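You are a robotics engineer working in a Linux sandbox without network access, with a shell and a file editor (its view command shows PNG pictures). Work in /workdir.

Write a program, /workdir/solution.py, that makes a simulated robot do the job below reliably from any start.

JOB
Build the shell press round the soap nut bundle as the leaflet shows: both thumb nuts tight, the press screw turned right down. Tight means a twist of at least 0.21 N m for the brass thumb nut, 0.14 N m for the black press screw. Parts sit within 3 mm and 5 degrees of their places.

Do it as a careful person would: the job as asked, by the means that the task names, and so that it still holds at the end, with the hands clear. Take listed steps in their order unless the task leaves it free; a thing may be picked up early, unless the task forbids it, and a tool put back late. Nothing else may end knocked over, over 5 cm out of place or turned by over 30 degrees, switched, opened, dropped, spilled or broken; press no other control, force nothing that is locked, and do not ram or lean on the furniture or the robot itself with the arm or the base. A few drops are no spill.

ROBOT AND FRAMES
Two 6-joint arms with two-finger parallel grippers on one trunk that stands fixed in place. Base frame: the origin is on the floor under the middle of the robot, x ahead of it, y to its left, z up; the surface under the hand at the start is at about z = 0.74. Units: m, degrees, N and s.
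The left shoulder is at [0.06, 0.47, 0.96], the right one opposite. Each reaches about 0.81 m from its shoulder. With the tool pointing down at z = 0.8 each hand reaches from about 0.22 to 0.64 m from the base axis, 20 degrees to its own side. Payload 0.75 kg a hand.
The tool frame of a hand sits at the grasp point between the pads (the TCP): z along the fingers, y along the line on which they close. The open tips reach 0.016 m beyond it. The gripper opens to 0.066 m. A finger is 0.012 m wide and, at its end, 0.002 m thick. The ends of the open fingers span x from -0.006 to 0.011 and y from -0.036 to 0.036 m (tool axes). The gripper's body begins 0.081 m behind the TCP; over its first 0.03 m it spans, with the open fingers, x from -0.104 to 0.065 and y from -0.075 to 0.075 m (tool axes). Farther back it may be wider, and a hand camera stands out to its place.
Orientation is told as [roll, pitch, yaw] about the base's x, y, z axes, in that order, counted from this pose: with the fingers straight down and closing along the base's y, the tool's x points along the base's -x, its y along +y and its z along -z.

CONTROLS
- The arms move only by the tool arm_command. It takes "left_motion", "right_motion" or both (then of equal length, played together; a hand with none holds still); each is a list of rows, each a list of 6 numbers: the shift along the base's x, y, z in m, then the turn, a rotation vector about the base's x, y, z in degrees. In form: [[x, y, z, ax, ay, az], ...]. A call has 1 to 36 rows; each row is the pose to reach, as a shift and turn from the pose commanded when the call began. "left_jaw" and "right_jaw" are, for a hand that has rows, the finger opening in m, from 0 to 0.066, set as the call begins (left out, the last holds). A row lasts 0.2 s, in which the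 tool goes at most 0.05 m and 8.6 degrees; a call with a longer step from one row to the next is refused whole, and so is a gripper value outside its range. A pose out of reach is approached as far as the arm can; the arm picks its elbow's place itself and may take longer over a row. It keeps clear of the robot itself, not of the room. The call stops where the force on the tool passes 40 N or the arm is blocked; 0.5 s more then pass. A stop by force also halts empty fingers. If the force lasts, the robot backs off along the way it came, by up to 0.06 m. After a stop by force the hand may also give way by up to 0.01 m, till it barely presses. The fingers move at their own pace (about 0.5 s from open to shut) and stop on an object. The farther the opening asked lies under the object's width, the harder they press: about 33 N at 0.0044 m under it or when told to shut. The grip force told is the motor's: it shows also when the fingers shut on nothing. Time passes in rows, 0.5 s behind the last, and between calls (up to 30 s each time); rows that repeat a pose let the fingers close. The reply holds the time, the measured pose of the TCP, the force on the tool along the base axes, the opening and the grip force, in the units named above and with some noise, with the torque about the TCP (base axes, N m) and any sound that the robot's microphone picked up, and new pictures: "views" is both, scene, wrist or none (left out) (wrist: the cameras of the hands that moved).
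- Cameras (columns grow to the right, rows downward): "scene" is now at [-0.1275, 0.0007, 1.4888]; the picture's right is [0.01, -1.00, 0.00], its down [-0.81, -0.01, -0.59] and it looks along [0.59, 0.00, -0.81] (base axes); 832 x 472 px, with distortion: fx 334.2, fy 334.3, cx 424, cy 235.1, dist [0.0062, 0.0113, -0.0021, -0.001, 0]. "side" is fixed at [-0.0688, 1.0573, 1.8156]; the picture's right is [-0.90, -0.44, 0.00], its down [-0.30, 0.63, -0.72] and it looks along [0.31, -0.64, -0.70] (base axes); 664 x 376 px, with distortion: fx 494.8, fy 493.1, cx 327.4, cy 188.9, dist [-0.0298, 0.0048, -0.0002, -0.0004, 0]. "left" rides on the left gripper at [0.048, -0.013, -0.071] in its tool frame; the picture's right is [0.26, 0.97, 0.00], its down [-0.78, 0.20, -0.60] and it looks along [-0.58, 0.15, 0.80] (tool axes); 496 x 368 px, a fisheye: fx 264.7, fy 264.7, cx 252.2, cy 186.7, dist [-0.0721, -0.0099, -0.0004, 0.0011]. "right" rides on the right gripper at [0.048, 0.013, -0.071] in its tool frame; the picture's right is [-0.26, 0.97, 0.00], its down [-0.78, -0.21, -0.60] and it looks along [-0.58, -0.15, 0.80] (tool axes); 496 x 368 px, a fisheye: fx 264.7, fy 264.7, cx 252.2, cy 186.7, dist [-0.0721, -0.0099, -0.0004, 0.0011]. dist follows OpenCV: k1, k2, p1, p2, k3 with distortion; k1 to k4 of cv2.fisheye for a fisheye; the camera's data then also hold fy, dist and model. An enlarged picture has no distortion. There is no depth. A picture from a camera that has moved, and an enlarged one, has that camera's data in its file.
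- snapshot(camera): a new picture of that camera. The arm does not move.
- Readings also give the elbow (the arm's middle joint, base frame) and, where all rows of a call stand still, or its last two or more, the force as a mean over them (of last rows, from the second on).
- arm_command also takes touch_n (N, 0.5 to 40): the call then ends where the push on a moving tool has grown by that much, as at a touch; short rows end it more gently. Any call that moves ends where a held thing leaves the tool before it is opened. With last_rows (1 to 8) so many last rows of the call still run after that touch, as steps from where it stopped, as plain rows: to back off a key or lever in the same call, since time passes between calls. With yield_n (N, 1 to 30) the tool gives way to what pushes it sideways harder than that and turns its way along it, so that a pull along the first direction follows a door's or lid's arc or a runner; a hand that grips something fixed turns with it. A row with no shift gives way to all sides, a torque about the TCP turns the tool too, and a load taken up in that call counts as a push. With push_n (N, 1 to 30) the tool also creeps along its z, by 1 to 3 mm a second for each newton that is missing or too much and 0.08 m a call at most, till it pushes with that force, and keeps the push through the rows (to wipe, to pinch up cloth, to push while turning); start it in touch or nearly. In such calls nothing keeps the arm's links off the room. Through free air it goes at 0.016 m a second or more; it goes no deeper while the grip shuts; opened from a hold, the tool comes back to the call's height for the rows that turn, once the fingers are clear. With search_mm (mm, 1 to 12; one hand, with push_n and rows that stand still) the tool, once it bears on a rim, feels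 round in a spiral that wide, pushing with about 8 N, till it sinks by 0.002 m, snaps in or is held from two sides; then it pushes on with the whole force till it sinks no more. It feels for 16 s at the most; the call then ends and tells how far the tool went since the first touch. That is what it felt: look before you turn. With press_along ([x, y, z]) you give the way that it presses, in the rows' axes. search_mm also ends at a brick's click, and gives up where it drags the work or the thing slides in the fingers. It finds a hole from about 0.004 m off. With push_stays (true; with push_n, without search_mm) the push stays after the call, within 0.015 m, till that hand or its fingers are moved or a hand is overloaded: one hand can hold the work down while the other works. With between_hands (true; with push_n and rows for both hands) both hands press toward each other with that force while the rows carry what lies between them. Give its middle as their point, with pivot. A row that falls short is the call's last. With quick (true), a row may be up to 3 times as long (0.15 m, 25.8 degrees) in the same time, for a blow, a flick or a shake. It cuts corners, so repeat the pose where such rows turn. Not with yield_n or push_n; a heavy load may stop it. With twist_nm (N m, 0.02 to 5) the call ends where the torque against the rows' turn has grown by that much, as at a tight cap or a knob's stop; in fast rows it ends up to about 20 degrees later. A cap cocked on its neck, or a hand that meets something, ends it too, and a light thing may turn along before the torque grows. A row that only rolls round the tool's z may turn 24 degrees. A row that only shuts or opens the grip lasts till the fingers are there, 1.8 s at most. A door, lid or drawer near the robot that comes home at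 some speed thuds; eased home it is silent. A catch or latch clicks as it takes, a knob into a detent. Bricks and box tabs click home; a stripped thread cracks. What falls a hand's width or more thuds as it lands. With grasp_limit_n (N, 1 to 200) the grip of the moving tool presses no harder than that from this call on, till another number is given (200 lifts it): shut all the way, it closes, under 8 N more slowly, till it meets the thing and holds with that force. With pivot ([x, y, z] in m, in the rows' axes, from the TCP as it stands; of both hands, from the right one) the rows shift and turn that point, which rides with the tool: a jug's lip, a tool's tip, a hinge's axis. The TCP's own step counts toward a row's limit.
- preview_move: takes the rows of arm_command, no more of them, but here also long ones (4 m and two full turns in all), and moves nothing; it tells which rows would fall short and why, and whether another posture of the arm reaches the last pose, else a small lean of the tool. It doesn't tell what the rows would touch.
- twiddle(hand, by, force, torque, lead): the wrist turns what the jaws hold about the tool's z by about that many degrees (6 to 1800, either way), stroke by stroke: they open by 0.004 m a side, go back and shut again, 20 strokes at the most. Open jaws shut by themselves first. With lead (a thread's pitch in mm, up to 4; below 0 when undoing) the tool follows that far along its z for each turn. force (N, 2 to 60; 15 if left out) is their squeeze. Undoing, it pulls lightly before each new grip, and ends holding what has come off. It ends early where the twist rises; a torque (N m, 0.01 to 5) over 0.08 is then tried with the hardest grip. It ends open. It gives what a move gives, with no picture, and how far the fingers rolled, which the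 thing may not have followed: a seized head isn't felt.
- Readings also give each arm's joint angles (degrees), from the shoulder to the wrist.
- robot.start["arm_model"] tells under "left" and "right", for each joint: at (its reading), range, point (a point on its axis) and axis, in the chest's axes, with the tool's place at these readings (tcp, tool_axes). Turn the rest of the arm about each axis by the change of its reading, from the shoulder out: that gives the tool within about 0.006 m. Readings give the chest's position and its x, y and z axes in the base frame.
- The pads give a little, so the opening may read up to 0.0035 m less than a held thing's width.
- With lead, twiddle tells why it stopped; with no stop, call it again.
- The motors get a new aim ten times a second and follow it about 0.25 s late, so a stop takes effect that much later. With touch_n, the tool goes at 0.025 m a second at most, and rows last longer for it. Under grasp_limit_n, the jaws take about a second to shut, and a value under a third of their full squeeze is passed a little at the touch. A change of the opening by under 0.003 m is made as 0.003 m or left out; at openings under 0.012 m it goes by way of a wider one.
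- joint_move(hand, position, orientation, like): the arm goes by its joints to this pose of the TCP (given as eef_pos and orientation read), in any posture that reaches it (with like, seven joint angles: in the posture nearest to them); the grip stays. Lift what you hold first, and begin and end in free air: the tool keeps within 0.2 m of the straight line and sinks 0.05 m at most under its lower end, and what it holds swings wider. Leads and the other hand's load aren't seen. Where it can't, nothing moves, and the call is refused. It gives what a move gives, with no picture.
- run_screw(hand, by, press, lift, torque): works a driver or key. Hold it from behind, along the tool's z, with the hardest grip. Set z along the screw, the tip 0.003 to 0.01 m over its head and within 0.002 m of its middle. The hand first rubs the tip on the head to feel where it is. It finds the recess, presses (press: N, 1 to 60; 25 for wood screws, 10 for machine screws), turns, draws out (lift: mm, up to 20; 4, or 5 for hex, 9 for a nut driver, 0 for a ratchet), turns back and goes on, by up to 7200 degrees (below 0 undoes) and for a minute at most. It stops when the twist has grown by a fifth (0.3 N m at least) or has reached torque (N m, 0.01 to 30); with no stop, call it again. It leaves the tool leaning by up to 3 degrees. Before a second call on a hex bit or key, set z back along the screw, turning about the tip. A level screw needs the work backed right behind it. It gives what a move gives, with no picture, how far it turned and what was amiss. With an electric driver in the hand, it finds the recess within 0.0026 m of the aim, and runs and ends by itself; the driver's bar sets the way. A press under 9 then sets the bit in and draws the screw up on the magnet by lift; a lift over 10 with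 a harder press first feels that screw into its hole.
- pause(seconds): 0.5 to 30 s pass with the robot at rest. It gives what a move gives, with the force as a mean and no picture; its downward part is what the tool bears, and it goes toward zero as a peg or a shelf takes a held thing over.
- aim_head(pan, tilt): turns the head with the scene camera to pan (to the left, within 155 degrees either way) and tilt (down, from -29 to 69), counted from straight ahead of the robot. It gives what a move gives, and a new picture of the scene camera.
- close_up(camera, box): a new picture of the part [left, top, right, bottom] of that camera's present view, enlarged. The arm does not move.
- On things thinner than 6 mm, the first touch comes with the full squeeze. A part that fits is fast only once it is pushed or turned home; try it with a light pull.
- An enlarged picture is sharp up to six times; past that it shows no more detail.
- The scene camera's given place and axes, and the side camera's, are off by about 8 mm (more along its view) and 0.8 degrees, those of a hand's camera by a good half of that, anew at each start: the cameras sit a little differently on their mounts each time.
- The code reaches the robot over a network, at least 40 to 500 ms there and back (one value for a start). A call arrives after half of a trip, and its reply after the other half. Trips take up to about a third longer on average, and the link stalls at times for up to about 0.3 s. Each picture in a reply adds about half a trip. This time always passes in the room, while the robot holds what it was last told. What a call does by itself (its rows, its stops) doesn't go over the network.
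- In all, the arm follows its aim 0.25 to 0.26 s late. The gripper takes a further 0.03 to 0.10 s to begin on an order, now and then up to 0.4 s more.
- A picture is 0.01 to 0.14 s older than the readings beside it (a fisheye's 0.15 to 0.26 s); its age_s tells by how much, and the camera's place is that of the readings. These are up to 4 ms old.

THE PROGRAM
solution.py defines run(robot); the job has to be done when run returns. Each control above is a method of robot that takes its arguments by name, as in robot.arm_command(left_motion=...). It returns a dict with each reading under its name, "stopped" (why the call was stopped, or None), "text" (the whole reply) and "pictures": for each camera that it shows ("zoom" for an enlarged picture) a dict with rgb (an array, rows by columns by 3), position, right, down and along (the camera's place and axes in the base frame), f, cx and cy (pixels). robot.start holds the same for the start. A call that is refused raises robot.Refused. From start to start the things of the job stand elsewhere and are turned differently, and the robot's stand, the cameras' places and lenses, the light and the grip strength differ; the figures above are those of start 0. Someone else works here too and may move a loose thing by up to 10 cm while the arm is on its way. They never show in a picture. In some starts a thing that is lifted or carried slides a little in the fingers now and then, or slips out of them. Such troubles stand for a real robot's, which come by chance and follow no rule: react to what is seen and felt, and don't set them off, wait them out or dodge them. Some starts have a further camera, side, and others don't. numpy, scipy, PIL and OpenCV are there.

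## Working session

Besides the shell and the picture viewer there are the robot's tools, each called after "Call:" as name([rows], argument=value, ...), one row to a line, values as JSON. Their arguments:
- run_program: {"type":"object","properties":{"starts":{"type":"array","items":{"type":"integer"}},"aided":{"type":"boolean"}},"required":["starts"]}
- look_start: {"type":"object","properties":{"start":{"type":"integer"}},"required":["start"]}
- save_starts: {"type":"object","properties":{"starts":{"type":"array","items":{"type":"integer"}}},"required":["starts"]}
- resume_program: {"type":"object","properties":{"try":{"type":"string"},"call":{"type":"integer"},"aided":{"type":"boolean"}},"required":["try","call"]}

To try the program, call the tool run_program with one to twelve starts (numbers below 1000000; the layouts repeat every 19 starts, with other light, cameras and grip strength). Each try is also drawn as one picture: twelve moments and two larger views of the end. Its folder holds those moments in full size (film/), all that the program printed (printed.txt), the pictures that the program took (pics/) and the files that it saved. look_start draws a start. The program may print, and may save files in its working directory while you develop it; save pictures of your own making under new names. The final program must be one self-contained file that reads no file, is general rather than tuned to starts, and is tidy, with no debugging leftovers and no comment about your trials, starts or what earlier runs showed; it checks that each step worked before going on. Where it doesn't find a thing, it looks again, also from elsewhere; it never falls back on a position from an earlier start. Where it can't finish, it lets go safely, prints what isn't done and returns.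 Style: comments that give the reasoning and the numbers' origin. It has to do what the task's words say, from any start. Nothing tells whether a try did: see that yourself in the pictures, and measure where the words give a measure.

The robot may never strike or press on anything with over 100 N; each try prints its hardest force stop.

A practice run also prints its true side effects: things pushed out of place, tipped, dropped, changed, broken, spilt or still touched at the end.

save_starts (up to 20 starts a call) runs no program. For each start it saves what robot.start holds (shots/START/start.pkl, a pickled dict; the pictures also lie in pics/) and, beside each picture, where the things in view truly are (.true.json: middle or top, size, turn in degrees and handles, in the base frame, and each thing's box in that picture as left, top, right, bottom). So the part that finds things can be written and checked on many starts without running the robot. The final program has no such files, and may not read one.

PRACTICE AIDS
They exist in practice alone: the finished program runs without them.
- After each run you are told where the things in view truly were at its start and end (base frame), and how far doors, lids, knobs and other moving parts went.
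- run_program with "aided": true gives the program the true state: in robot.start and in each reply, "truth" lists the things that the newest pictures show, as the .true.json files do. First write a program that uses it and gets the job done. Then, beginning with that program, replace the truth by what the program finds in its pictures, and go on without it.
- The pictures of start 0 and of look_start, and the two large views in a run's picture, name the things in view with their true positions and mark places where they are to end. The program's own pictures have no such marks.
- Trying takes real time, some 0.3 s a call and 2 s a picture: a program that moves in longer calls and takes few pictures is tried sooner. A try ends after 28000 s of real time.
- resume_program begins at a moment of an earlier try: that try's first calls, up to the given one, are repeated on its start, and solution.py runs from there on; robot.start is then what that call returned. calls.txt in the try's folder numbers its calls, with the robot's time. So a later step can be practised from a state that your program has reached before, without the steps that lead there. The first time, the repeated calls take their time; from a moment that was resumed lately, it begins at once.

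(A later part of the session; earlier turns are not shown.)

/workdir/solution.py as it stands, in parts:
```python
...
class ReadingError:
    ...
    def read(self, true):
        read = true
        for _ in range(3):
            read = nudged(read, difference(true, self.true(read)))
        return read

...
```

```bash
cd /workdir && ./build.sh src/cell.py src/eyes.py src/job.py && cp solution.py tmp/final_047.py && python3 - <<'E'
import ast,re,collections
s=open('solution.py').read(); t=ast.parse(s)
print('long lines',[i+1 for i,l in enumerate(s.split('\n')) if len(l)>120])
words=collections.Counter(re.findall(r'[A-Za-z_]\w*',s))
names=[n.name for n in ast.walk(t) if isinstance(n,(ast.FunctionDef,ast.ClassDef))]+[x.id for n in t.body if isinstance(n,ast.Assign) for y in n.targets for x in ast.walk(y) if isinstance(x,ast.Name)]+[(a.asname or a.name) for n in t.body if isinstance(n,(ast.Import,ast.ImportFrom)) for a in n.names]
print('unused',[n for n in names if words[n]<2])
for f in ast.walk(t):
    if isinstance(f,ast.FunctionDef):
        st={x.id for x in ast.walk(f) if isinstance(x,ast.Name) and isinstance(x.ctx,ast.Store)}|{a.arg for a in f.args.args}; ld={x.id for x in ast.walk(f) if isinstance(x,ast.Name) and isinstance(x.ctx,ast.Load)}
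        u=st-ld-{'_','self'}
        if u: print('unused local',f.name,u)
E
grep -n -i -E "truth|open\(|pickle|print\(|debug|trial run|earlier run|start [0-9]|aided|TODO|imwrite|sleep" solution.py; sed -n 1,24p solution.py; diff <(cat tmp/src_045/{cell,eyes,job,arm,find}.py) <(cat src/{cell,eyes,job,arm,find}.py) | grep '^>' | cut -c3- | head -130
```

```text
2359 solution.py
long lines []
unused []
2350:            print('The press is not finished: %s. Still to fit: %s.' % (setback, left))
import contextlib
import copy
import functools
import itertools
import math

import cv2
import numpy as np
from scipy.ndimage import gaussian_filter1d
from scipy.spatial import ConvexHull
from scipy.spatial.transform import Rotation

MM = 0.001
DEG = math.pi / 180
UP = np.array([0.0, 0.0, 1.0])
DOWN = np.diag([-1.0, 1.0, -1.0])  # the tool's axes at orientation [0, 0, 0]
DIRECTIONS = 12  # edge directions told apart


# ----------------------------------------------------------------------------
# Poses are 4x4 matrices; lengths are metres and angles radians unless marked.
# ----------------------------------------------------------------------------

def unit(v):
        self.skews = (0,) if self.any_turn else SKEWS
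def squared(way):
    """How a part that is taken in this way (arm, lean, skew, back) is held once the jaws have righted it."""
    return *way[:2], 0, way[3]


        """Whether the part is so far above its seat, within the job's 3 mm and 5 degrees.

        The bundle need only lie roughly upright in the basket, which centres it within 2.6 mm: the ram cannot sit
        unless it has levelled it. The bridge hides the frame, so a look at it is the less sure; but the studs
        centre it, and the nuts cannot come right down unless it is.
        """
        ease = {'bundle': (3, 3, 7), 'bridge': (2, 2.5, 1)}.get(part.name, 1)
        sideways, height, tilt = np.array(self.off_seat(part)) / ease
    def crowding(self, arm, T, way, opening, obstacles, leeway=0):
        """A cost for how near the hand comes to things at T and on its way there; infinite if it hits them.
        With a leeway it may come so many mm nearer; the soft arm then slides off what it brushes."""
        if min(bulk.min() - 6, fingers.min() - 0.3) < -leeway:
    def best_grip(self, arm, part, place, grasp, rise=0.0, leeway=0):
            cost = strain + self.crowding(arm, T, way, part.opening(grasp), obstacles, leeway)
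    def grips(self, part, place, ways, **options):
        """The ways (an arm and a grasp's figures) that can hold the part at a place, with their cost and pose.
        A skewed or shallow grip is the less safe one."""
        found = {way: self.best_grip(way[0], part, place, part.grasp(*way[1:]), **options) for way in ways}
        return {way: (cost + abs(way[2]) / 4 + way[3] / 2, T) for way, (cost, T) in found.items() if cost < math.inf}
        """The eight best ways to take the part as it lies."""
        ways = self.ways(180 if part.any_turn else 45, part.skews, BACKS)
        grips = self.grips(part, part.pose, ways) or self.grips(part, part.pose, ways, leeway=3)
        return dict(sorted(grips.items(), key=lambda item: item[1][0])[:8])
                skin = apply(trial.pose, part.shape.skin)
                within = inside(self.board, skin)
                under_beam = skin[:, 0].min() < 0.225
                room = 0 if astride or under_beam else min(gap(trial, other, 0.06) for other in others)
    @staticmethod
    def joined(picks, downs, place, further=0.0):
        """The offers to take a part by one of the picks and to let it go by the same grip."""
        return [(cost + downs[squared(way)][0] + further, way, T, place, downs[squared(way)][1])
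                for way, (cost, T) in picks.items() if squared(way) in downs]

            downs = self.grips(part, place, set(map(squared, picks))) if drop < 15 * MM else {}
                offers += self.joined(picks, downs, place, further)
            if count == 12:
        fits = self.grips(part, seat, self.ways(part.lean), rise=rise)
        direct = [way for way in self.ways(part.lean, part.skews) if squared(way) in fits]
        offers = self.joined(self.grips(part, part.pose, direct), fits, None)
        # A part that has dropped onto the frame hides some of it, so a poor fit will do if no better one is found.
        support = 0 if first else survey.find_frame_again(cell.frame, scenery)
        if support < 0.65 and survey.find([cell.frame], [cell.board]) and support < 0.5:
        survey.strike_out(cell.frame)
        """A short straight move that gives way towards the shoulder where the arm's reach ends.
        Stretched out with the heavy bridge, the arm stays up to 25 mm short at first, and is sent on."""
        T = arm.linkage.drawn_in(shifted(arm.hand.pose, way), 0.985)
        for _ in range(3):
            self.motion.move(arm, T, speed=0.3, hold=2)
            if T[2, 3] - arm.hand.position[2] < 12 * MM:
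                break
            part.pose = pose((*part.position[:2], place[2, 3]), swing(part.axis, UP) @ part.pose[:3, :3])
    def stand_back(self):
        away = [arm for arm in self.arms if not self.at_rest(arm)]
        for arm in away:
            self.withdraw(arm)
        self.park(away)
        for arm in away:
            self.motion.anchor(arm)

    def empty_hands(self):
    def recover(self):
        """Looks afresh at where everything is, and puts down what a hand still holds."""
        self.stand_back()
        self.eyes.survey()
        self.empty_hands()

                self.stand_back()
        for step in (self.empty_hands, lambda: self.park(self.arms)):
            with contextlib.suppress(Setback):
                self.persist(step, self.stand_back)
        if not part.any_turn:  # the jaws turn its flat sides square to them
            side = part.local[:3, 1]
            part.local = pose(PAD, swing(side, np.array([0, np.sign(side[1]), 0]))) @ pose(-PAD) @ part.local
        """Seeks the frame, with all that it carries, ever farther round where it was thought to be.
        Returns the support of the best pose found; under 0.5, it leaves the frame where it was."""
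        before, offers = frame.pose, [(0.499, frame.pose)]
            offers.append((fit_part(self.view_of(frame), frame, scenery + [beam], shift, 2, 0.7 * shift), frame.pose))
            if offers[-1][0] > 0.65:
                break
        support, frame.pose = max(offers, key=lambda offer: offer[0])
        return support
```

```bash
cd /workdir && python3 - <<'E'
s=open('src/geom.py').read()
doc='''"""Builds the shell press as its leaflet shows: frame, cup, sieve, basket, bundle, ram, bridge, two nuts, screw.

Things are found by fitting their outlines to pictures: first in the head camera's, then from close by with the
hands' cameras, which also tell where the soft arms truly are. The frame is dragged to where both hands reach
upright over it. Each part is looked at in the hand and again on its seat; a step that goes wrong raises a
Setback, after which the hands stand back, the table is surveyed afresh and the step is tried again.
"""
'''
open('src/geom.py','w').write(doc+s.lstrip('\n'))
E
./build.sh src/cell.py src/eyes.py src/job.py && head -12 solution.py && python3 -c "import ast;ast.parse(open('solution.py').read())" && awk 'length>120' solution.py | wc -l && cp solution.py tmp/final_047.py && md5sum solution.py
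```

```text
2366 solution.py
"""Builds the shell press as its leaflet shows: frame, cup, sieve, basket, bundle, ram, bridge, two nuts, screw.

Things are found by fitting their outlines to pictures: first in the head camera's, then from close by with the
hands' cameras, which also tell where the soft arms truly are. The frame is dragged to where both hands reach
upright over it. Each part is looked at in the hand and again on its seat; a step that goes wrong raises a
Setback, after which the hands stand back, the table is surveyed afresh and the step is tried again.
"""
import contextlib
import copy
import functools
import itertools
import math
0
1fba6f33578ebfe259cfe075368a3434  solution.py
```

Call:
run_program(starts=[72,73,74,75,76,77,78,79,80,81,82,83])

```text
start 72: the program ran to its end; ended at 1356 s after 668 calls; force stops 0; side effects: none; picture: runs/047_start72/film.png
truly, at the start (base frame, m): red press frame middle [0.517, -0.136, 0.823], turned -94.0 degrees; drip cup middle [0.629, -0.061, 0.77], turned -165.0 degrees; black sieve plate middle [0.601, 0.147, 0.756], turned 97.0 degrees; press basket middle [0.621, -0.209, 0.772], turned -93.0 degrees; brown soap nut bundle middle [0.5, 0.106, 0.763], turned -94.0 degrees; wooden ram middle [0.398, 0.107, 0.763], turned -70.0 degrees; red press bridge middle [0.369, -0.326, 0.761], turned 50.0 degrees; brass thumb nut middle [0.55, -0.264, 0.755], turned -21.0 degrees; brass thumb nut middle [0.547, -0.409, 0.755], turned -110.0 degrees; black press screw middle [0.583, -0.335, 0.773], turned 77.0 degrees; teal parts board middle [0.502, -0.135, 0.755], turned -94.0 degrees
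truly, at the end (base frame, m): red press frame middle [0.252, -0.034, 0.815], turned -91.0 degrees; drip cup middle [0.252, -0.034, 0.778], turned -178.0 degrees; black sieve plate middle [0.251, -0.033, 0.802], turned 56.0 degrees; press basket middle [0.251, -0.033, 0.828], turned -174.0 degrees; brown soap nut bundle middle [0.25, -0.032, 0.819], turned -129.0 degrees; wooden ram middle [0.25, -0.033, 0.849], turned -103.0 degrees; red press bridge middle [0.251, -0.035, 0.876], turned 89.0 degrees; brass thumb nut middle [0.253, 0.032, 0.888], turned -45.0 degrees; brass thumb nut middle [0.251, -0.1, 0.888], turned -52.0 degrees; black press screw middle [0.251, -0.035, 0.89], turned -26.0 degrees; teal t-shirt middle [0.511, 0.443, 0.772], its own corners (two of the hem, then the upper outer ends) [[0.515, 0.364, 0.741], [0.507, 0.436, 0.741], [0.609, 0.492, 0.741], [0.434, 0.388, 0.741]], the middle of its top edge [0.534, 0.527, 0.745], 20% lying open

start 73: the program ran to its end; ended at 1102 s after 562 calls; force stops 0; side effects: none; picture: runs/047_start73/film.png
truly, at the start (base frame, m): red press frame middle [0.543, -0.031, 0.823], turned -88.0 degrees; drip cup middle [0.518, 0.102, 0.77], turned 92.0 degrees; black sieve plate middle [0.591, 0.211, 0.756], turned -88.0 degrees; press basket middle [0.648, -0.022, 0.772], turned 163.0 degrees; brown soap nut bundle middle [0.501, 0.208, 0.763], turned -88.0 degrees; wooden ram middle [0.437, 0.205, 0.763], turned -62.0 degrees; red press bridge middle [0.397, -0.273, 0.755], turned 131.0 degrees; brass thumb nut middle [0.546, -0.2, 0.755], turned 112.0 degrees; brass thumb nut middle [0.583, -0.307, 0.755], turned -151.0 degrees; black press screw middle [0.614, -0.229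, 0.773], turned -88.0 degrees; teal parts board middle [0.528, -0.031, 0.755], turned -88.0 degrees
truly, at the end (base frame, m): red press frame middle [0.254, -0.037, 0.815], turned -91.0 degrees; drip cup middle [0.254, -0.037, 0.778], turned 80.0 degrees; black sieve plate middle [0.254, -0.037, 0.802], turned -119.0 degrees; press basket middle [0.254, -0.037, 0.828], turned -86.0 degrees; brown soap nut bundle middle [0.254, -0.036, 0.819], turned -140.0 degrees; wooden ram middle [0.254, -0.037, 0.849], turned -93.0 degrees; red press bridge middle [0.255, -0.038, 0.876], turned -92.0 degrees; brass thumb nut middle [0.256, 0.029, 0.888], turned 150.0 degrees; brass thumb nut middle [0.252, -0.103, 0.888], turned -124.0 degrees; black press screw middle [0.255, -0.038, 0.89], turned -70.0 degrees; teal t-shirt middle [0.51, 0.543, 0.772], its own corners (two of the hem, then the upper outer ends) [[0.515, 0.464, 0.741], [0.507, 0.536, 0.741], [0.609, 0.593, 0.741], [0.434, 0.488, 0.741]], the middle of its top edge [0.533, 0.627, 0.745], 20% lying open

start 74: the program ran to its end; ended at 1244 s after 545 calls; force stops 0; side effects: none; picture: runs/047_start74/film.png
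truly, at the start (base frame, m): red press frame middle [0.508, 0.061, 0.823], turned 125.0 degrees; drip cup middle [0.595, 0.209, 0.77], turned -92.0 degrees; black sieve plate middle [0.599, 0.317, 0.756], turned 125.0 degrees; press basket middle [0.505, 0.213, 0.772], turned -92.0 degrees; brown soap nut bundle middle [0.509, 0.303, 0.763], turned -92.0 degrees; wooden ram middle [0.402, 0.296, 0.763], turned -151.0 degrees; red press bridge middle [0.403, -0.144, 0.763], turned 106.0 degrees; brass thumb nut middle [0.539, -0.106, 0.755], turned 161.0 degrees; brass thumb nut middle [0.504, -0.217, 0.755], turned -92.0 degrees; black press screw middle [0.592, -0.141, 0.773], turned -92.0 degrees; teal parts board middle [0.52, 0.062, 0.755], turned -92.0 degrees; teal t-shirt middle [0.511, 0.643, 0.772], its own corners (two of the hem, then the upper outer ends) [[0.515, 0.564, 0.741], [0.507, 0.636, 0.741], [0.609, 0.692, 0.741], [0.434, 0.588, 0.741]], the middle of its top edge [0.534, 0.727, 0.745], 20% lying open
truly, at the end (base frame, m): red press frame middle [0.257, -0.039, 0.815], turned 90.0 degrees; drip cup middle [0.258, -0.039, 0.778], turned -92.0 degrees; black sieve plate middle [0.258, -0.039, 0.802], turned 96.0 degrees; press basket middle [0.258, -0.039, 0.828], turned -132.0 degrees; brown soap nut bundle middle [0.257, -0.038, 0.819], turned -130.0 degrees; wooden ram middle [0.258, -0.04, 0.849], turned 170.0 degrees; red press bridge middle [0.257, -0.04, 0.876], turned 90.0 degrees; brass thumb nut middle [0.258, -0.105, 0.888], turned -157.0 degrees; brass thumb nut middle [0.257, 0.027, 0.888], turned -119.0 degrees; black press screw middle [0.257, -0.04, 0.89], turned -64.0 degrees; teal t-shirt middle [0.511, 0.643, 0.772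], its own corners (two of the hem, then the upper outer ends) [[0.515, 0.564, 0.741], [0.507, 0.636, 0.741], [0.609, 0.692, 0.741], [0.434, 0.588, 0.741]], the middle of its top edge [0.534, 0.727, 0.745], 20% lying open

start 75: the program ran to its end; ended at 1182 s after 594 calls; force stops 0; side effects: none; picture: runs/047_start75/film.png
truly, at the start (base frame, m): red press frame middle [0.531, -0.025, 0.823], turned -95.0 degrees; drip cup middle [0.621, -0.111, 0.77], turned -179.0 degrees; black sieve plate middle [0.586, 0.208, 0.756], turned 4.0 degrees; press basket middle [0.616, 0.1, 0.772], turned 86.0 degrees; brown soap nut bundle middle [0.479, 0.135, 0.763], turned 174.0 degrees; wooden ram middle [0.419, 0.159, 0.763], turned 11.0 degrees; red press bridge middle [0.342, -0.228, 0.754], turned -61.0 degrees; brass thumb nut middle [0.496, -0.182, 0.755], turned -95.0 degrees; brass thumb nut middle [0.5, -0.329, 0.752], turned 51.0 degrees; black press screw middle [0.559, -0.235, 0.773], turned 28.0 degrees; teal parts board middle [0.516, -0.024, 0.755], turned -95.0 degrees
truly, at the end (base frame, m): red press frame middle [0.263, -0.053, 0.815], turned -97.0 degrees; drip cup middle [0.264, -0.054, 0.778], turned -46.0 degrees; black sieve plate middle [0.264, -0.054, 0.802], turned -43.0 degrees; press basket middle [0.263, -0.053, 0.828], turned 69.0 degrees; brown soap nut bundle middle [0.263, -0.052, 0.819], turned 120.0 degrees; wooden ram middle [0.263, -0.053, 0.849], turned -27.0 degrees; red press bridge middle [0.263, -0.053, 0.876], turned 83.0 degrees; brass thumb nut middle [0.271, 0.012, 0.888], turned -107.0 degrees; brass thumb nut middle [0.256, -0.119, 0.888], turned -167.0 degrees; black press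 screw middle [0.263, -0.053, 0.89], turned 62.0 degrees; teal t-shirt middle [0.511, 0.543, 0.772], its own corners (two of the hem, then the upper outer ends) [[0.515, 0.464, 0.741], [0.507, 0.536, 0.741], [0.609, 0.592, 0.741], [0.434, 0.488, 0.741]], the middle of its top edge [0.534, 0.627, 0.745], 20% lying open

start 76: the program ran to its end; ended at 1089 s after 533 calls; force stops 0; side effects: none; picture: runs/047_start76/film.png
truly, at the start (base frame, m): red press frame middle [0.507, -0.031, 0.823], turned -78.0 degrees; drip cup middle [0.596, 0.12, 0.77], turned -92.0 degrees; black sieve plate middle [0.599, 0.269, 0.756], turned 139.0 degrees; press basket middle [0.506, 0.124, 0.772], turned -92.0 degrees; brown soap nut bundle middle [0.525, 0.282, 0.76], turned 97.0 degrees; wooden ram middle [0.499, 0.196, 0.763], turned 120.0 degrees; red press bridge middle [0.44, -0.286, 0.761], turned 76.0 degrees; brass thumb nut middle [0.544, -0.175, 0.755], turned -169.0 degrees; brass thumb nut middle [0.517, -0.289, 0.755], turned 112.0 degrees; black press screw middle [0.591, -0.23, 0.773], turned -92.0 degrees
truly, at the end (base frame, m): red press frame middle [0.264, -0.035, 0.815], turned -91.0 degrees; drip cup middle [0.264, -0.036, 0.778], turned -111.0 degrees; black sieve plate middle [0.264, -0.036, 0.802], turned 97.0 degrees; press basket middle [0.264, -0.035, 0.828], turned -103.0 degrees; brown soap nut bundle middle [0.263, -0.035, 0.819], turned -39.0 degrees; wooden ram middle [0.264, -0.036, 0.849], turned 69.0 degrees; red press bridge middle [0.264, -0.036, 0.876], turned 89.0 degrees; brass thumb nut middle [0.263, -0.101, 0.888], turned -107.0 degrees; brass thumb nut middle [0.265, 0.03, 0.888], turned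 146.0 degrees; black press screw middle [0.264, -0.036, 0.89], turned -75.0 degrees; teal t-shirt middle [0.511, 0.543, 0.772], its own corners (two of the hem, then the upper outer ends) [[0.515, 0.464, 0.741], [0.507, 0.536, 0.741], [0.609, 0.592, 0.741], [0.434, 0.488, 0.741]], the middle of its top edge [0.534, 0.627, 0.745], 20% lying open

start 77: the program ran to its end; ended at 1523 s after 724 calls; force stops 0; side effects: none; picture: runs/047_start77/film.png
truly, at the start (base frame, m): red press frame middle [0.527, 0.073, 0.823], turned 164.0 degrees; drip cup middle [0.644, 0.197, 0.77], turned -79.0 degrees; black sieve plate middle [0.563, 0.324, 0.756], turned -97.0 degrees; press basket middle [0.518, 0.187, 0.772], turned -91.0 degrees; brown soap nut bundle middle [0.502, 0.257, 0.763], turned 74.0 degrees; wooden ram middle [0.434, 0.198, 0.763], turned 96.0 degrees; red press bridge middle [0.413, -0.135, 0.761], turned 75.0 degrees; brass thumb nut middle [0.53, -0.109, 0.755], turned -118.0 degrees; brass thumb nut middle [0.573, -0.24, 0.755], turned 105.0 degrees; black press screw middle [0.609, -0.166, 0.773], turned -91.0 degrees; teal parts board middle [0.534, 0.036, 0.755], turned -91.0 degrees
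truly, at the end (base frame, m): red press frame middle [0.251, -0.04, 0.815], turned -92.0 degrees; drip cup middle [0.251, -0.039, 0.778], turned 88.0 degrees; black sieve plate middle [0.251, -0.039, 0.802], turned -150.0 degrees; press basket middle [0.25, -0.039, 0.828], turned -135.0 degrees; brown soap nut bundle middle [0.25, -0.038, 0.819], turned 42.0 degrees; wooden ram middle [0.25, -0.039, 0.849], turned 62.0 degrees; red press bridge middle [0.251, -0.04, 0.876], turned 88.0 degrees; brass thumb nut middle [0.248, -0.105, 0.888], turned -110.0 degrees; brass thumb nut middle [0.254, 0.026, 0.888], turned 103.0 degrees; black press screw middle [0.251, -0.04, 0.89], turned -63.0 degrees; teal t-shirt middle [0.51, 0.593, 0.772], its own corners (two of the hem, then the upper outer ends) [[0.515, 0.514, 0.741], [0.507, 0.586, 0.741], [0.609, 0.643, 0.741], [0.434, 0.538, 0.741]], the middle of its top edge [0.533, 0.677, 0.745], 20% lying open

start 78: the program ran to its end; ended at 1856 s after 726 calls; force stops 0; side effects: none; picture: runs/047_start78/film.png
truly, at the start (base frame, m): red press frame middle [0.504, -0.041, 0.823], turned -149.0 degrees; drip cup middle [0.6, 0.12, 0.77], turned -90.0 degrees; black sieve plate middle [0.607, 0.268, 0.756], turned -10.0 degrees; press basket middle [0.519, 0.145, 0.772], turned 18.0 degrees; brown soap nut bundle middle [0.522, 0.267, 0.763], turned 172.0 degrees; wooden ram middle [0.392, 0.136, 0.763], turned -123.0 degrees; red press bridge middle [0.404, -0.196, 0.761], turned 173.0 degrees; brass thumb nut middle [0.525, -0.19, 0.755], turned -90.0 degrees; brass thumb nut middle [0.544, -0.324, 0.755], turned 159.0 degrees; black press screw middle [0.623, -0.22, 0.773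], turned -73.0 degrees; teal parts board middle [0.53, -0.03, 0.755], turned -90.0 degrees
truly, at the end (base frame, m): red press frame middle [0.268, -0.034, 0.815], turned -90.0 degrees; drip cup middle [0.269, -0.035, 0.778], turned -120.0 degrees; black sieve plate middle [0.269, -0.035, 0.802], turned -78.0 degrees; press basket middle [0.269, -0.034, 0.828], turned -8.0 degrees; brown soap nut bundle middle [0.27, -0.033, 0.819], turned 148.0 degrees; wooden ram middle [0.269, -0.034, 0.849], turned -143.0 degrees; red press bridge middle [0.268, -0.035, 0.876], turned -90.0 degrees; brass thumb nut middle [0.269, -0.1, 0.888], turned -74.0 degrees; brass thumb nut middle [0.268, 0.032, 0.888], turned -168.0 degrees; black press screw middle [0.627, -0.201, 0.763], turned -55.0 degrees; teal t-shirt middle [0.511, 0.543, 0.772], its own corners (two of the hem, then the upper outer ends) [[0.515, 0.464, 0.741], [0.507, 0.536, 0.741], [0.609, 0.592, 0.741], [0.434, 0.488, 0.741]], the middle of its top edge [0.534, 0.627, 0.745], 20% lying open
The press is not finished: no arm can bring the screw to its place. Still to fit: screw.

start 79: the program ran to its end; ended at 1410 s after 655 calls; force stops 0; side effects: none; picture: runs/047_start79/film.png
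truly, at the start (base frame, m): red press frame middle [0.499, -0.025, 0.823], turned -171.0 degrees; drip cup middle [0.648, -0.057, 0.77], turned 127.0 degrees; black sieve plate middle [0.552, 0.204, 0.756], turned 50.0 degrees; press basket middle [0.591, 0.105, 0.772], turned 67.0 degrees; brown soap nut bundle middle [0.445, 0.119, 0.763], turned -15.0 degrees; wooden ram middle [0.411, 0.21, 0.763], turned 48.0 degrees; red press bridge middle [0.395, -0.186, 0.755], turned -52.0 degrees; brass thumb nut middle [0.552, -0.168, 0.755], turned 125.0 degrees; brass thumb nut middle [0.508, -0.301, 0.755], turned 38.0 degrees; black press screw middle [0.61, -0.23, 0.773], turned -90.0 degrees; teal parts board middle [0.53, -0.03, 0.755], turned -90.0 degrees
truly, at the end (base frame, m): red press frame middle [0.259, -0.032, 0.815], turned -90.0 degrees; drip cup middle [0.259, -0.032, 0.778], turned 67.0 degrees; black sieve plate middle [0.259, -0.032, 0.802], turned 19.0 degrees; press basket middle [0.259, -0.032, 0.828], turned 47.0 degrees; brown soap nut bundle middle [0.258, -0.031, 0.819], turned -45.0 degrees; wooden ram middle [0.259, -0.032, 0.849], turned 18.0 degrees; red press bridge middle [0.258, -0.033, 0.876], turned 90.0 degrees; brass thumb nut middle [0.259, -0.098, 0.888], turned 122.0 degrees; brass thumb nut middle [0.259, 0.034, 0.888], turned 67.0 degrees; black press screw middle [0.258, -0.033, 0.89], turned -89.0 degrees; teal t-shirt middle [0.511, 0.543, 0.772], its own corners (two of the hem, then the upper outer ends) [[0.515, 0.464, 0.741], [0.507, 0.536, 0.741], [0.609, 0.592, 0.741], [0.434, 0.488, 0.741]], the middle of its top edge [0.534, 0.627, 0.745], 20% lying open

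start 80: the program ran to its end; ended at 1411 s after 620 calls; force stops 0; side effects: none; picture: runs/047_start80/film.png
truly, at the start (base frame, m): red press frame middle [0.516, -0.091, 0.823], turned -91.0 degrees; drip cup middle [0.622, -0.085, 0.77], turned -77.0 degrees; black sieve plate middle [0.574, 0.149, 0.756], turned -91.0 degrees; press basket middle [0.497, 0.048, 0.772], turned -58.0 degrees; brown soap nut bundle middle [0.485, 0.15, 0.763], turned -91.0 degrees; wooden ram middle [0.649, 0.198, 0.763], turned 159.0 degrees; red press bridge middle [0.394, -0.305, 0.76], turned -2.0 degrees; brass thumb nut middle [0.506, -0.215, 0.755], turned 63.0 degrees; brass thumb nut middle [0.516, -0.348, 0.755], turned 88.0 degrees; black press screw middle [0.596, -0.242, 0.773], turned -29.0 degrees; teal parts board middle [0.501, -0.09, 0.755], turned -91.0 degrees
truly, at the end (base frame, m): red press frame middle [0.267, -0.034, 0.815], turned -90.0 degrees; drip cup middle [0.267, -0.035, 0.778], turned 72.0 degrees; black sieve plate middle [0.266, -0.034, 0.802], turned -121.0 degrees; press basket middle [0.266, -0.035, 0.828], turned -69.0 degrees; brown soap nut bundle middle [0.266, -0.033, 0.819], turned -114.0 degrees; wooden ram middle [0.266, -0.035, 0.849], turned 87.0 degrees; red press bridge middle [0.266, -0.035, 0.876], turned 90.0 degrees; brass thumb nut middle [0.266, -0.1, 0.888], turned 87.0 degrees; brass thumb nut middle [0.267, 0.032, 0.888], turned 115.0 degrees; black press screw middle [0.266, -0.035, 0.89], turned -124.0 degrees; teal t-shirt middle [0.511, 0.493, 0.772], its own corners (two of the hem, then the upper outer ends) [[0.515, 0.414, 0.741], [0.507, 0.486, 0.741], [0.609, 0.543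, 0.741], [0.434, 0.438, 0.741]], the middle of its top edge [0.533, 0.577, 0.745], 20% lying open

start 81: the program ran to its end; ended at 1361 s after 659 calls; force stops 0; side effects: none; picture: runs/047_start81/film.png
truly, at the start (base frame, m): red press frame middle [0.541, 0.015, 0.823], turned -90.0 degrees; drip cup middle [0.645, 0.164, 0.77], turned -5.0 degrees; black sieve plate middle [0.597, 0.255, 0.756], turned -90.0 degrees; press basket middle [0.507, 0.166, 0.772], turned -90.0 degrees; brown soap nut bundle middle [0.517, 0.303, 0.763], turned 98.0 degrees; wooden ram middle [0.679, 0.314, 0.761], turned -123.0 degrees; red press bridge middle [0.374, -0.157, 0.758], turned -173.0 degrees; brass thumb nut middle [0.517, -0.108, 0.755], turned -28.0 degrees; brass thumb nut middle [0.406, -0.225, 0.755], turned -111.0 degrees; black press screw middle [0.59, -0.14, 0.773], turned -119.0 degrees; teal parts board middle [0.526, 0.015, 0.755], turned -90.0 degrees
truly, at the end (base frame, m): red press frame middle [0.253, -0.038, 0.815], turned -86.0 degrees; drip cup middle [0.253, -0.038, 0.778], turned 139.0 degrees; black sieve plate middle [0.253, -0.038, 0.802], turned -116.0 degrees; press basket middle [0.253, -0.038, 0.828], turned -126.0 degrees; brown soap nut bundle middle [0.252, -0.037, 0.819], turned 66.0 degrees; wooden ram middle [0.253, -0.039, 0.849], turned 52.0 degrees; red press bridge middle [0.253, -0.037, 0.876], turned -86.0 degrees; brass thumb nut middle [0.248, 0.028, 0.888], turned 4.0 degrees; brass thumb nut middle [0.258, -0.104, 0.888], turned -110.0 degrees; black press screw middle [0.253, -0.037, 0.89], turned -79.0 degrees; teal t-shirt middle [0.511, 0.593, 0.772], its own corners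 (two of the hem, then the upper outer ends) [[0.515, 0.514, 0.741], [0.507, 0.586, 0.741], [0.609, 0.642, 0.741], [0.434, 0.538, 0.741]], the middle of its top edge [0.534, 0.677, 0.745], 20% lying open

start 82: the program ran to its end; ended at 996 s after 497 calls; force stops 0; side effects: none; picture: runs/047_start82/film.png
truly, at the start (base frame, m): red press frame middle [0.539, -0.074, 0.823], turned -89.0 degrees; drip cup middle [0.644, 0.005, 0.77], turned 26.0 degrees; black sieve plate middle [0.589, 0.22, 0.756], turned -67.0 degrees; press basket middle [0.521, 0.073, 0.772], turned 4.0 degrees; brown soap nut bundle middle [0.445, 0.123, 0.763], turned -62.0 degrees; wooden ram middle [0.37, 0.112, 0.761], turned -91.0 degrees; red press bridge middle [0.496, -0.381, 0.754], turned 166.0 degrees; brass thumb nut middle [0.532, -0.223, 0.755], turned -40.0 degrees; brass thumb nut middle [0.542, -0.304, 0.755], turned 34.0 degrees; black press screw middle [0.606, -0.273, 0.773], turned -89.0 degrees; teal parts board middle [0.524, -0.074, 0.755], turned -89.0 degrees; teal t-shirt middle [0.511, 0.493, 0.772], its own corners (two of the hem, then the upper outer ends) [[0.515, 0.414, 0.741], [0.507, 0.486, 0.741], [0.609, 0.542, 0.741], [0.434, 0.438, 0.741]], the middle of its top edge [0.534, 0.577, 0.745], 20% lying open
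truly, at the end (base frame, m): red press frame middle [0.26, -0.039, 0.815], turned -88.0 degrees; drip cup middle [0.26, -0.039, 0.778], turned 149.0 degrees; black sieve plate middle [0.26, -0.039, 0.802], turned -115.0 degrees; press basket middle [0.26, -0.04, 0.828], turned -14.0 degrees; brown soap nut bundle middle [0.259, -0.04, 0.819], turned -81.0 degrees; wooden ram middle [0.26, -0.04, 0.849], turned -76.0 degrees; red press bridge middle [0.261, -0.039, 0.876], turned -89.0 degrees; brass thumb nut middle [0.259, 0.027, 0.888], turned 4.0 degrees; brass thumb nut middle [0.262, -0.105, 0.888], turned 57.0 degrees; black press screw middle [0.261, -0.039, 0.89], turned -102.0 degrees; teal t-shirt middle [0.511, 0.493, 0.772], its own corners (two of the hem, then the upper outer ends) [[0.515, 0.414, 0.741], [0.507, 0.486, 0.741], [0.609, 0.542, 0.741], [0.434, 0.438, 0.741]], the middle of its top edge [0.534, 0.577, 0.745], 20% lying open

start 83: the program ran to its end; ended at 1306 s after 656 calls; force stops 0; side effects: none; picture: runs/047_start83/film.png
truly, at the start (base frame, m): red press frame middle [0.511, 0.004, 0.823], turned -25.0 degrees; drip cup middle [0.621, 0.169, 0.77], turned 84.0 degrees; black sieve plate middle [0.629, 0.307, 0.756], turned 168.0 degrees; press basket middle [0.512, 0.236, 0.772], turned 118.0 degrees; brown soap nut bundle middle [0.545, 0.335, 0.759], turned -57.0 degrees; wooden ram middle [0.409, 0.242, 0.763], turned -18.0 degrees; red press bridge middle [0.445, -0.18, 0.765], turned -90.0 degrees; brass thumb nut middle [0.525, -0.14, 0.755], turned -90.0 degrees; brass thumb nut middle [0.549, -0.225, 0.755], turned 115.0 degrees; black press screw middle [0.61, -0.18, 0.773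], turned -90.0 degrees; teal parts board middle [0.53, 0.02, 0.755], turned -90.0 degrees
truly, at the end (base frame, m): red press frame middle [0.269, -0.023, 0.815], turned -83.0 degrees; drip cup middle [0.269, -0.022, 0.778], turned 91.0 degrees; black sieve plate middle [0.269, -0.022, 0.802], turned 96.0 degrees; press basket middle [0.269, -0.022, 0.828], turned 85.0 degrees; brown soap nut bundle middle [0.268, -0.021, 0.819], turned 134.0 degrees; wooden ram middle [0.269, -0.022, 0.849], turned -40.0 degrees; red press bridge middle [0.27, -0.023, 0.876], turned -83.0 degrees; brass thumb nut middle [0.278, -0.088, 0.888], turned -94.0 degrees; brass thumb nut middle [0.261, 0.043, 0.888], turned 133.0 degrees; black press screw middle [0.27, -0.023, 0.89], turned -56.0 degrees; teal t-shirt middle [0.511, 0.593, 0.772], its own corners (two of the hem, then the upper outer ends) [[0.515, 0.514, 0.741], [0.507, 0.586, 0.741], [0.609, 0.642, 0.741], [0.434, 0.538, 0.741]], the middle of its top edge [0.534, 0.677, 0.745], 20% lying open
```

```bash
cd /workdir && md5sum solution.py tmp/final_047.py; ls runs/047_start78/film; ls runs/047_start78/pics | grep png | tail -70 | tr '\n' ' '; tail -75 runs/047_start78/calls.txt | awk '{printf "%s:%s:%s  ",$1,$2,substr($4,1,5)}'; cat mont.py
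```

```text
1fba6f33578ebfe259cfe075368a3434  solution.py
1fba6f33578ebfe259cfe075368a3434  tmp/final_047.py
00_0s.png
01_65s.png
02_129s.png
03_191s.png
04_293s.png
05_401s.png
06_616s.png
07_858s.png
08_1057s.png
09_1269s.png
10_1581s.png
11_1856s.png
659_zoom.png 660_zoom.png 663_right.png 664_zoom.png 670_zoom.png 671_zoom.png 672_zoom.png 673_zoom.png 674_zoom.png 675_zoom.png 676_zoom.png 677_zoom.png 678_zoom.png 680_zoom.png 681_zoom.png 682_zoom.png 683_zoom.png 684_zoom.png 685_zoom.png 686_zoom.png 688_left.png 689_zoom.png 692_right.png 693_zoom.png 697_left.png 698_zoom.png 701_right.png 702_zoom.png 705_left.png 706_zoom.png 709_right.png 710_zoom.png 713_left.png 714_zoom.png 718_right.png 719_zoom.png 723_left.png 724_zoom.png 731_zoom.png 732_zoom.png 733_zoom.png 734_zoom.png 735_zoom.png 736_zoom.png 737_zoom.png 738_zoom.png 741_left.png 742_zoom.png 745_right.png 746_zoom.png 749_left.png 750_zoom.png 753_right.png 754_zoom.png 757_left.png 758_zoom.png 762_right.png 763_zoom.png 766_left.png 767_zoom.png 770_right.png 771_zoom.png 777_zoom.png 778_zoom.png 779_zoom.png 780_zoom.png 781_zoom.png 782_zoom.png 783_zoom.png 784_zoom.png 652:1551.0:arm_c  653:1553.4:arm_c  654:1553.5:snaps  655:1553.9:close  656:1563.2:arm_c  657:1566.9:arm_c  658:1567.0:snaps  659:1567.5:close  660:1580.8:arm_c  661:1584.3:arm_c  662:1584.4:snaps  663:1584.8:close  664:1600.2:arm_c  665:1604.9:arm_c  666:1606.7:arm_c  667:1606.9:snaps  668:1607.1:close  669:1608.9:arm_c  670:1610.1:arm_c  671:1612.8:arm_c  672:1617.5:arm_c  673:1619.3:arm_c  674:1620.1:joint  675:1620.2:close  676:1620.4:close  677:1620.6:close  678:1620.7:close  679:1645.2:close  680:1645.3:close  681:1645.5:close  682:1645.8:close  683:1674.0:arm_c  684:1674.1:snaps  685:1674.7:close  686:1691.4:arm_c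  687:1695.0:arm_c  688:1695.1:snaps  689:1695.7:close  690:1710.6:arm_c  691:1714.3:arm_c  692:1714.4:snaps  693:1714.8:close  694:1733.5:arm_c  695:1737.2:arm_c  696:1737.3:snaps  697:1737.8:close  698:1755.0:arm_c  699:1757.4:arm_c  700:1757.5:snaps  701:1757.8:close  702:1770.0:arm_c  703:1772.4:arm_c  704:1772.5:snaps  705:1772.9:close  706:1783.5:arm_c  707:1787.3:arm_c  708:1787.4:snaps  709:1788.0:close  710:1803.3:arm_c  711:1807.0:arm_c  712:1807.2:snaps  713:1807.7:close  714:1822.1:arm_c  715:1823.5:arm_c  716:1826.0:arm_c  717:1829.6:arm_c  718:1830.4:joint  719:1830.5:close  720:1830.7:close  721:1830.9:close  722:1831.1:close  723:1855.5:close  724:1855.7:close  725:1855.9:close  726:1856.1:close  import sys,cv2,numpy as np,glob
def mont(ims,cols,out='/workdir/tmp/m.png',w=None,labels=None):
    ims=[cv2.imread(i) if isinstance(i,str) else i for i in ims]
    if w: ims=[cv2.resize(i,(w,int(i.shape[0]*w/i.shape[1])),interpolation=cv2.INTER_AREA if w<i.shape[1] else cv2.INTER_CUBIC) for i in ims]
    H=max(i.shape[0] for i in ims); W=max(i.shape[1] for i in ims)
    rows=(len(ims)+cols-1)//cols
    M=np.zeros((rows*H,cols*W,3),np.uint8)
    for k,i in enumerate(ims):
        y,x=k//cols*H,k%cols*W
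        M[y:y+i.shape[0],x:x+i.shape[1]]=i
        if labels: cv2.putText(M,str(labels[k]),(x+3,y+14),0,.5,(0,255,255),1)
    cv2.imwrite(out,M)
if __name__=='__main__':
    fs=sys.argv[3:]
    mont(fs,int(sys.argv[1]),w=int(sys.argv[2]) or None,labels=[f.split('/')[-1][:-4] for f in fs])
```

View /workdir/runs/047_start78/film.png

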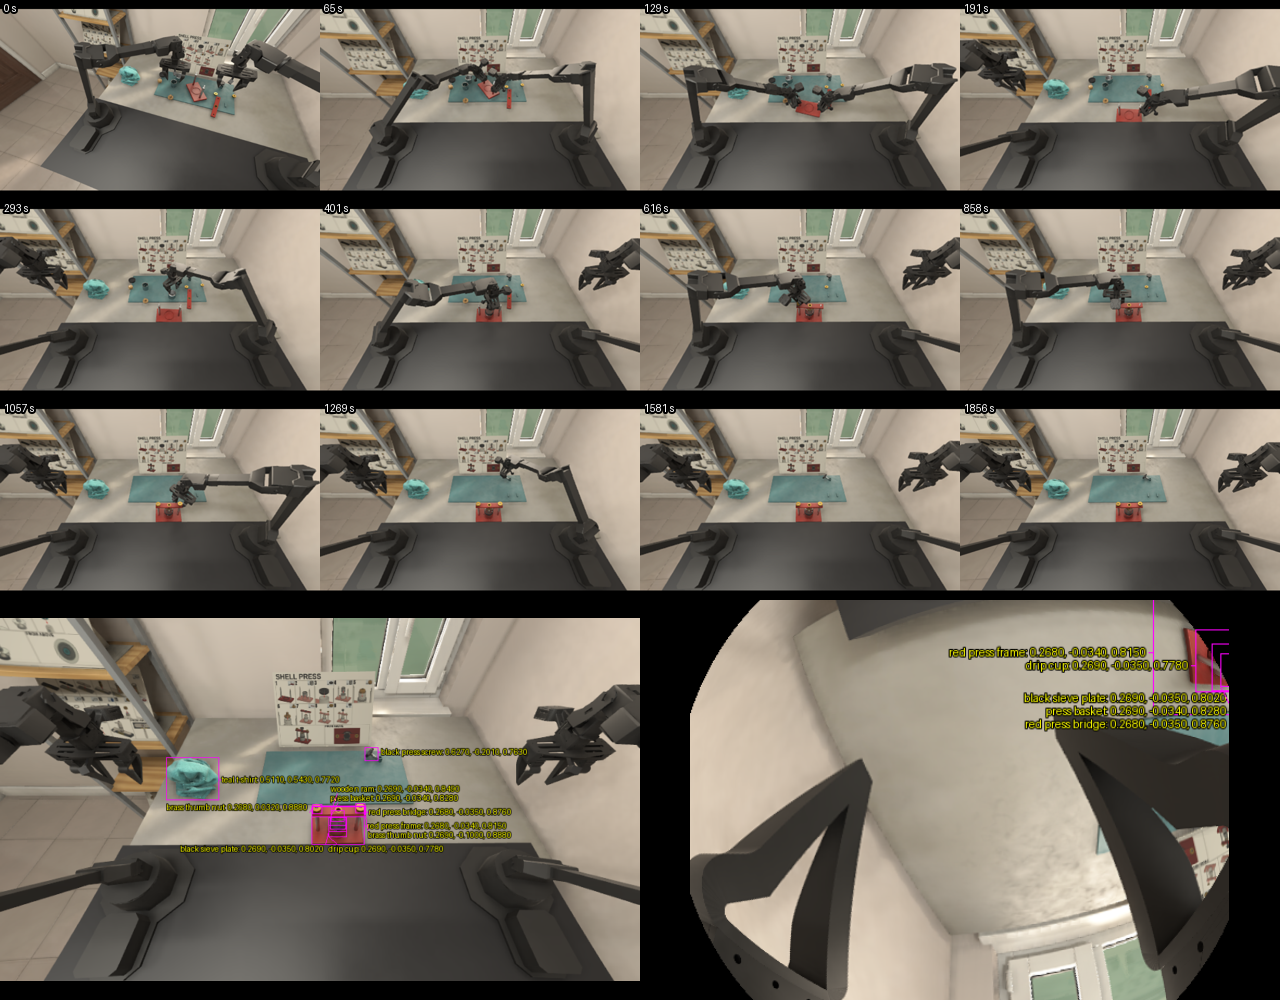

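```bash
cd /workdir && md5sum solution.py tmp/final_047.py && ls runs/047_start78 | head && cat runs/047_start78/printed.txt | tail -20 && wc -l runs/047_start78/calls.txt && ls runs/047_start78/pics | wc -l
```

```text
1fba6f33578ebfe259cfe075368a3434  solution.py
1fba6f33578ebfe259cfe075368a3434  tmp/final_047.py
calls.txt
film
film.png
pics
printed.txt
solution.py
The press is not finished: no arm can bring the screw to its place. Still to fit: screw.
726 runs/047_start78/calls.txt
578
```

```bash
cd /workdir && awk '{print substr($0,1,220)}' runs/047_start78/calls.txt | head -5; grep -n "" runs/047_start78/calls.txt | awk '{print substr($0,1,200)}' | sed -n '560,760p'
```

```text
1 1.0 s joint_move
2 1.8 s joint_move
3 5.7 s arm_command
4 5.8 s close_up
5 6.2 s close_up
560:560 1197.2 s arm_command
561:561 1197.3 s snapshot
562:562 1197.7 s close_up
563:563 1199.0 s joint_move
564:564 1204.7 s arm_command
565:565 1206.4 s arm_command
566:566 1206.5 s snapshot
567:567 1206.8 s close_up
568:568 1209.0 s arm_command
569:569 1209.2 s snapshot
570:570 1209.6 s close_up
571:571 1211.6 s arm_command
572:572 1213.5 s arm_command
573:573 1215.4 s arm_command
574:574 1217.3 s arm_command
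575:575 1218.7 s arm_command
576:576 1220.9 s arm_command
577:577 1223.3 s arm_command
578:578 1224.4 s arm_command
579:579 1225.8 s arm_command
580:580 1228.4 s arm_command
581:581 1232.7 s arm_command
582:582 1233.6 s joint_move
583:583 1233.7 s close_up
584:584 1233.9 s close_up
585:585 1234.1 s close_up
586:586 1234.3 s close_up
587:587 1269.0 s arm_command
588:588 1269.8 s arm_command
589:589 1270.0 s snapshot
590:590 1270.2 s close_up
591:591 1272.5 s arm_command
592:592 1273.7 s arm_command
593:593 1276.4 s arm_command
594:594 1281.1 s arm_command
595:595 1281.9 s joint_move
596:596 1282.0 s close_up
597:597 1282.2 s close_up
598:598 1282.4 s close_up
599:599 1282.6 s close_up
600:600 1312.8 s close_up
601:601 1313.0 s close_up
602:602 1313.2 s close_up
603:603 1313.4 s close_up
604:604 1343.5 s close_up
605:605 1343.8 s close_up
606:606 1344.0 s close_up
607:607 1344.2 s close_up
608:608 1373.7 s arm_command
609:609 1374.5 s arm_command
610:610 1374.7 s snapshot
611:611 1375.1 s close_up
612:612 1376.8 s arm_command
613:613 1378.0 s arm_command
614:614 1380.7 s arm_command
615:615 1385.3 s arm_command
616:616 1386.2 s joint_move
617:617 1386.3 s close_up
618:618 1386.5 s close_up
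619:619 1386.7 s close_up
620:620 1386.8 s close_up
621:621 1404.7 s close_up
622:622 1404.8 s close_up
623:623 1405.0 s close_up
624:624 1405.2 s close_up
625:625 1424.3 s close_up
626:626 1424.5 s close_up
627:627 1424.7 s close_up
628:628 1424.8 s close_up
629:629 1443.3 s close_up
630:630 1443.5 s close_up
631:631 1443.7 s close_up
632:632 1443.8 s close_up
633:633 1466.4 s arm_command
634:634 1466.5 s snapshot
635:635 1466.9 s close_up
636:636 1481.0 s arm_command
637:637 1484.7 s arm_command
638:638 1484.8 s snapshot
639:639 1485.3 s close_up
640:640 1497.2 s arm_command
641:641 1500.9 s arm_command
642:642 1501.0 s snapshot
643:643 1501.4 s close_up
644:644 1517.8 s arm_command
645:645 1521.5 s arm_command
646:646 1521.6 s snapshot
647:647 1522.1 s close_up
648:648 1537.2 s arm_command
649:649 1539.6 s arm_command
650:650 1539.8 s snapshot
651:651 1540.0 s close_up
652:652 1551.0 s arm_command
653:653 1553.4 s arm_command
654:654 1553.5 s snapshot
655:655 1553.9 s close_up
656:656 1563.2 s arm_command
657:657 1566.9 s arm_command
658:658 1567.0 s snapshot
659:659 1567.5 s close_up
660:660 1580.8 s arm_command
661:661 1584.3 s arm_command
662:662 1584.4 s snapshot
663:663 1584.8 s close_up
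664:664 1600.2 s arm_command
665:665 1604.9 s arm_command
666:666 1606.7 s arm_command
667:667 1606.9 s snapshot
668:668 1607.1 s close_up
669:669 1608.9 s arm_command
670:670 1610.1 s arm_command
671:671 1612.8 s arm_command
672:672 1617.5 s arm_command
673:673 1619.3 s arm_command
674:674 1620.1 s joint_move
675:675 1620.2 s close_up
676:676 1620.4 s close_up
677:677 1620.6 s close_up
678:678 1620.7 s close_up
679:679 1645.2 s close_up
680:680 1645.3 s close_up
681:681 1645.5 s close_up
682:682 1645.8 s close_up
683:683 1674.0 s arm_command
684:684 1674.1 s snapshot
685:685 1674.7 s close_up
686:686 1691.4 s arm_command
687:687 1695.0 s arm_command
688:688 1695.1 s snapshot
689:689 1695.7 s close_up
690:690 1710.6 s arm_command
691:691 1714.3 s arm_command
692:692 1714.4 s snapshot
693:693 1714.8 s close_up
694:694 1733.5 s arm_command
695:695 1737.2 s arm_command
696:696 1737.3 s snapshot
697:697 1737.8 s close_up
698:698 1755.0 s arm_command
699:699 1757.4 s arm_command
700:700 1757.5 s snapshot
701:701 1757.8 s close_up
702:702 1770.0 s arm_command
703:703 1772.4 s arm_command
704:704 1772.5 s snapshot
705:705 1772.9 s close_up
706:706 1783.5 s arm_command
707:707 1787.3 s arm_command
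708:708 1787.4 s snapshot
709:709 1788.0 s close_up
710:710 1803.3 s arm_command
711:711 1807.0 s arm_command
712:712 1807.2 s snapshot
713:713 1807.7 s close_up
714:714 1822.1 s arm_command
715:715 1823.5 s arm_command
716:716 1826.0 s arm_command
717:717 1829.6 s arm_command
718:718 1830.4 s joint_move
719:719 1830.5 s close_up
720:720 1830.7 s close_up
721:721 1830.9 s close_up
722:722 1831.1 s close_up
723:723 1855.5 s close_up
724:724 1855.7 s close_up
725:725 1855.9 s close_up
726:726 1856.1 s close_up
```

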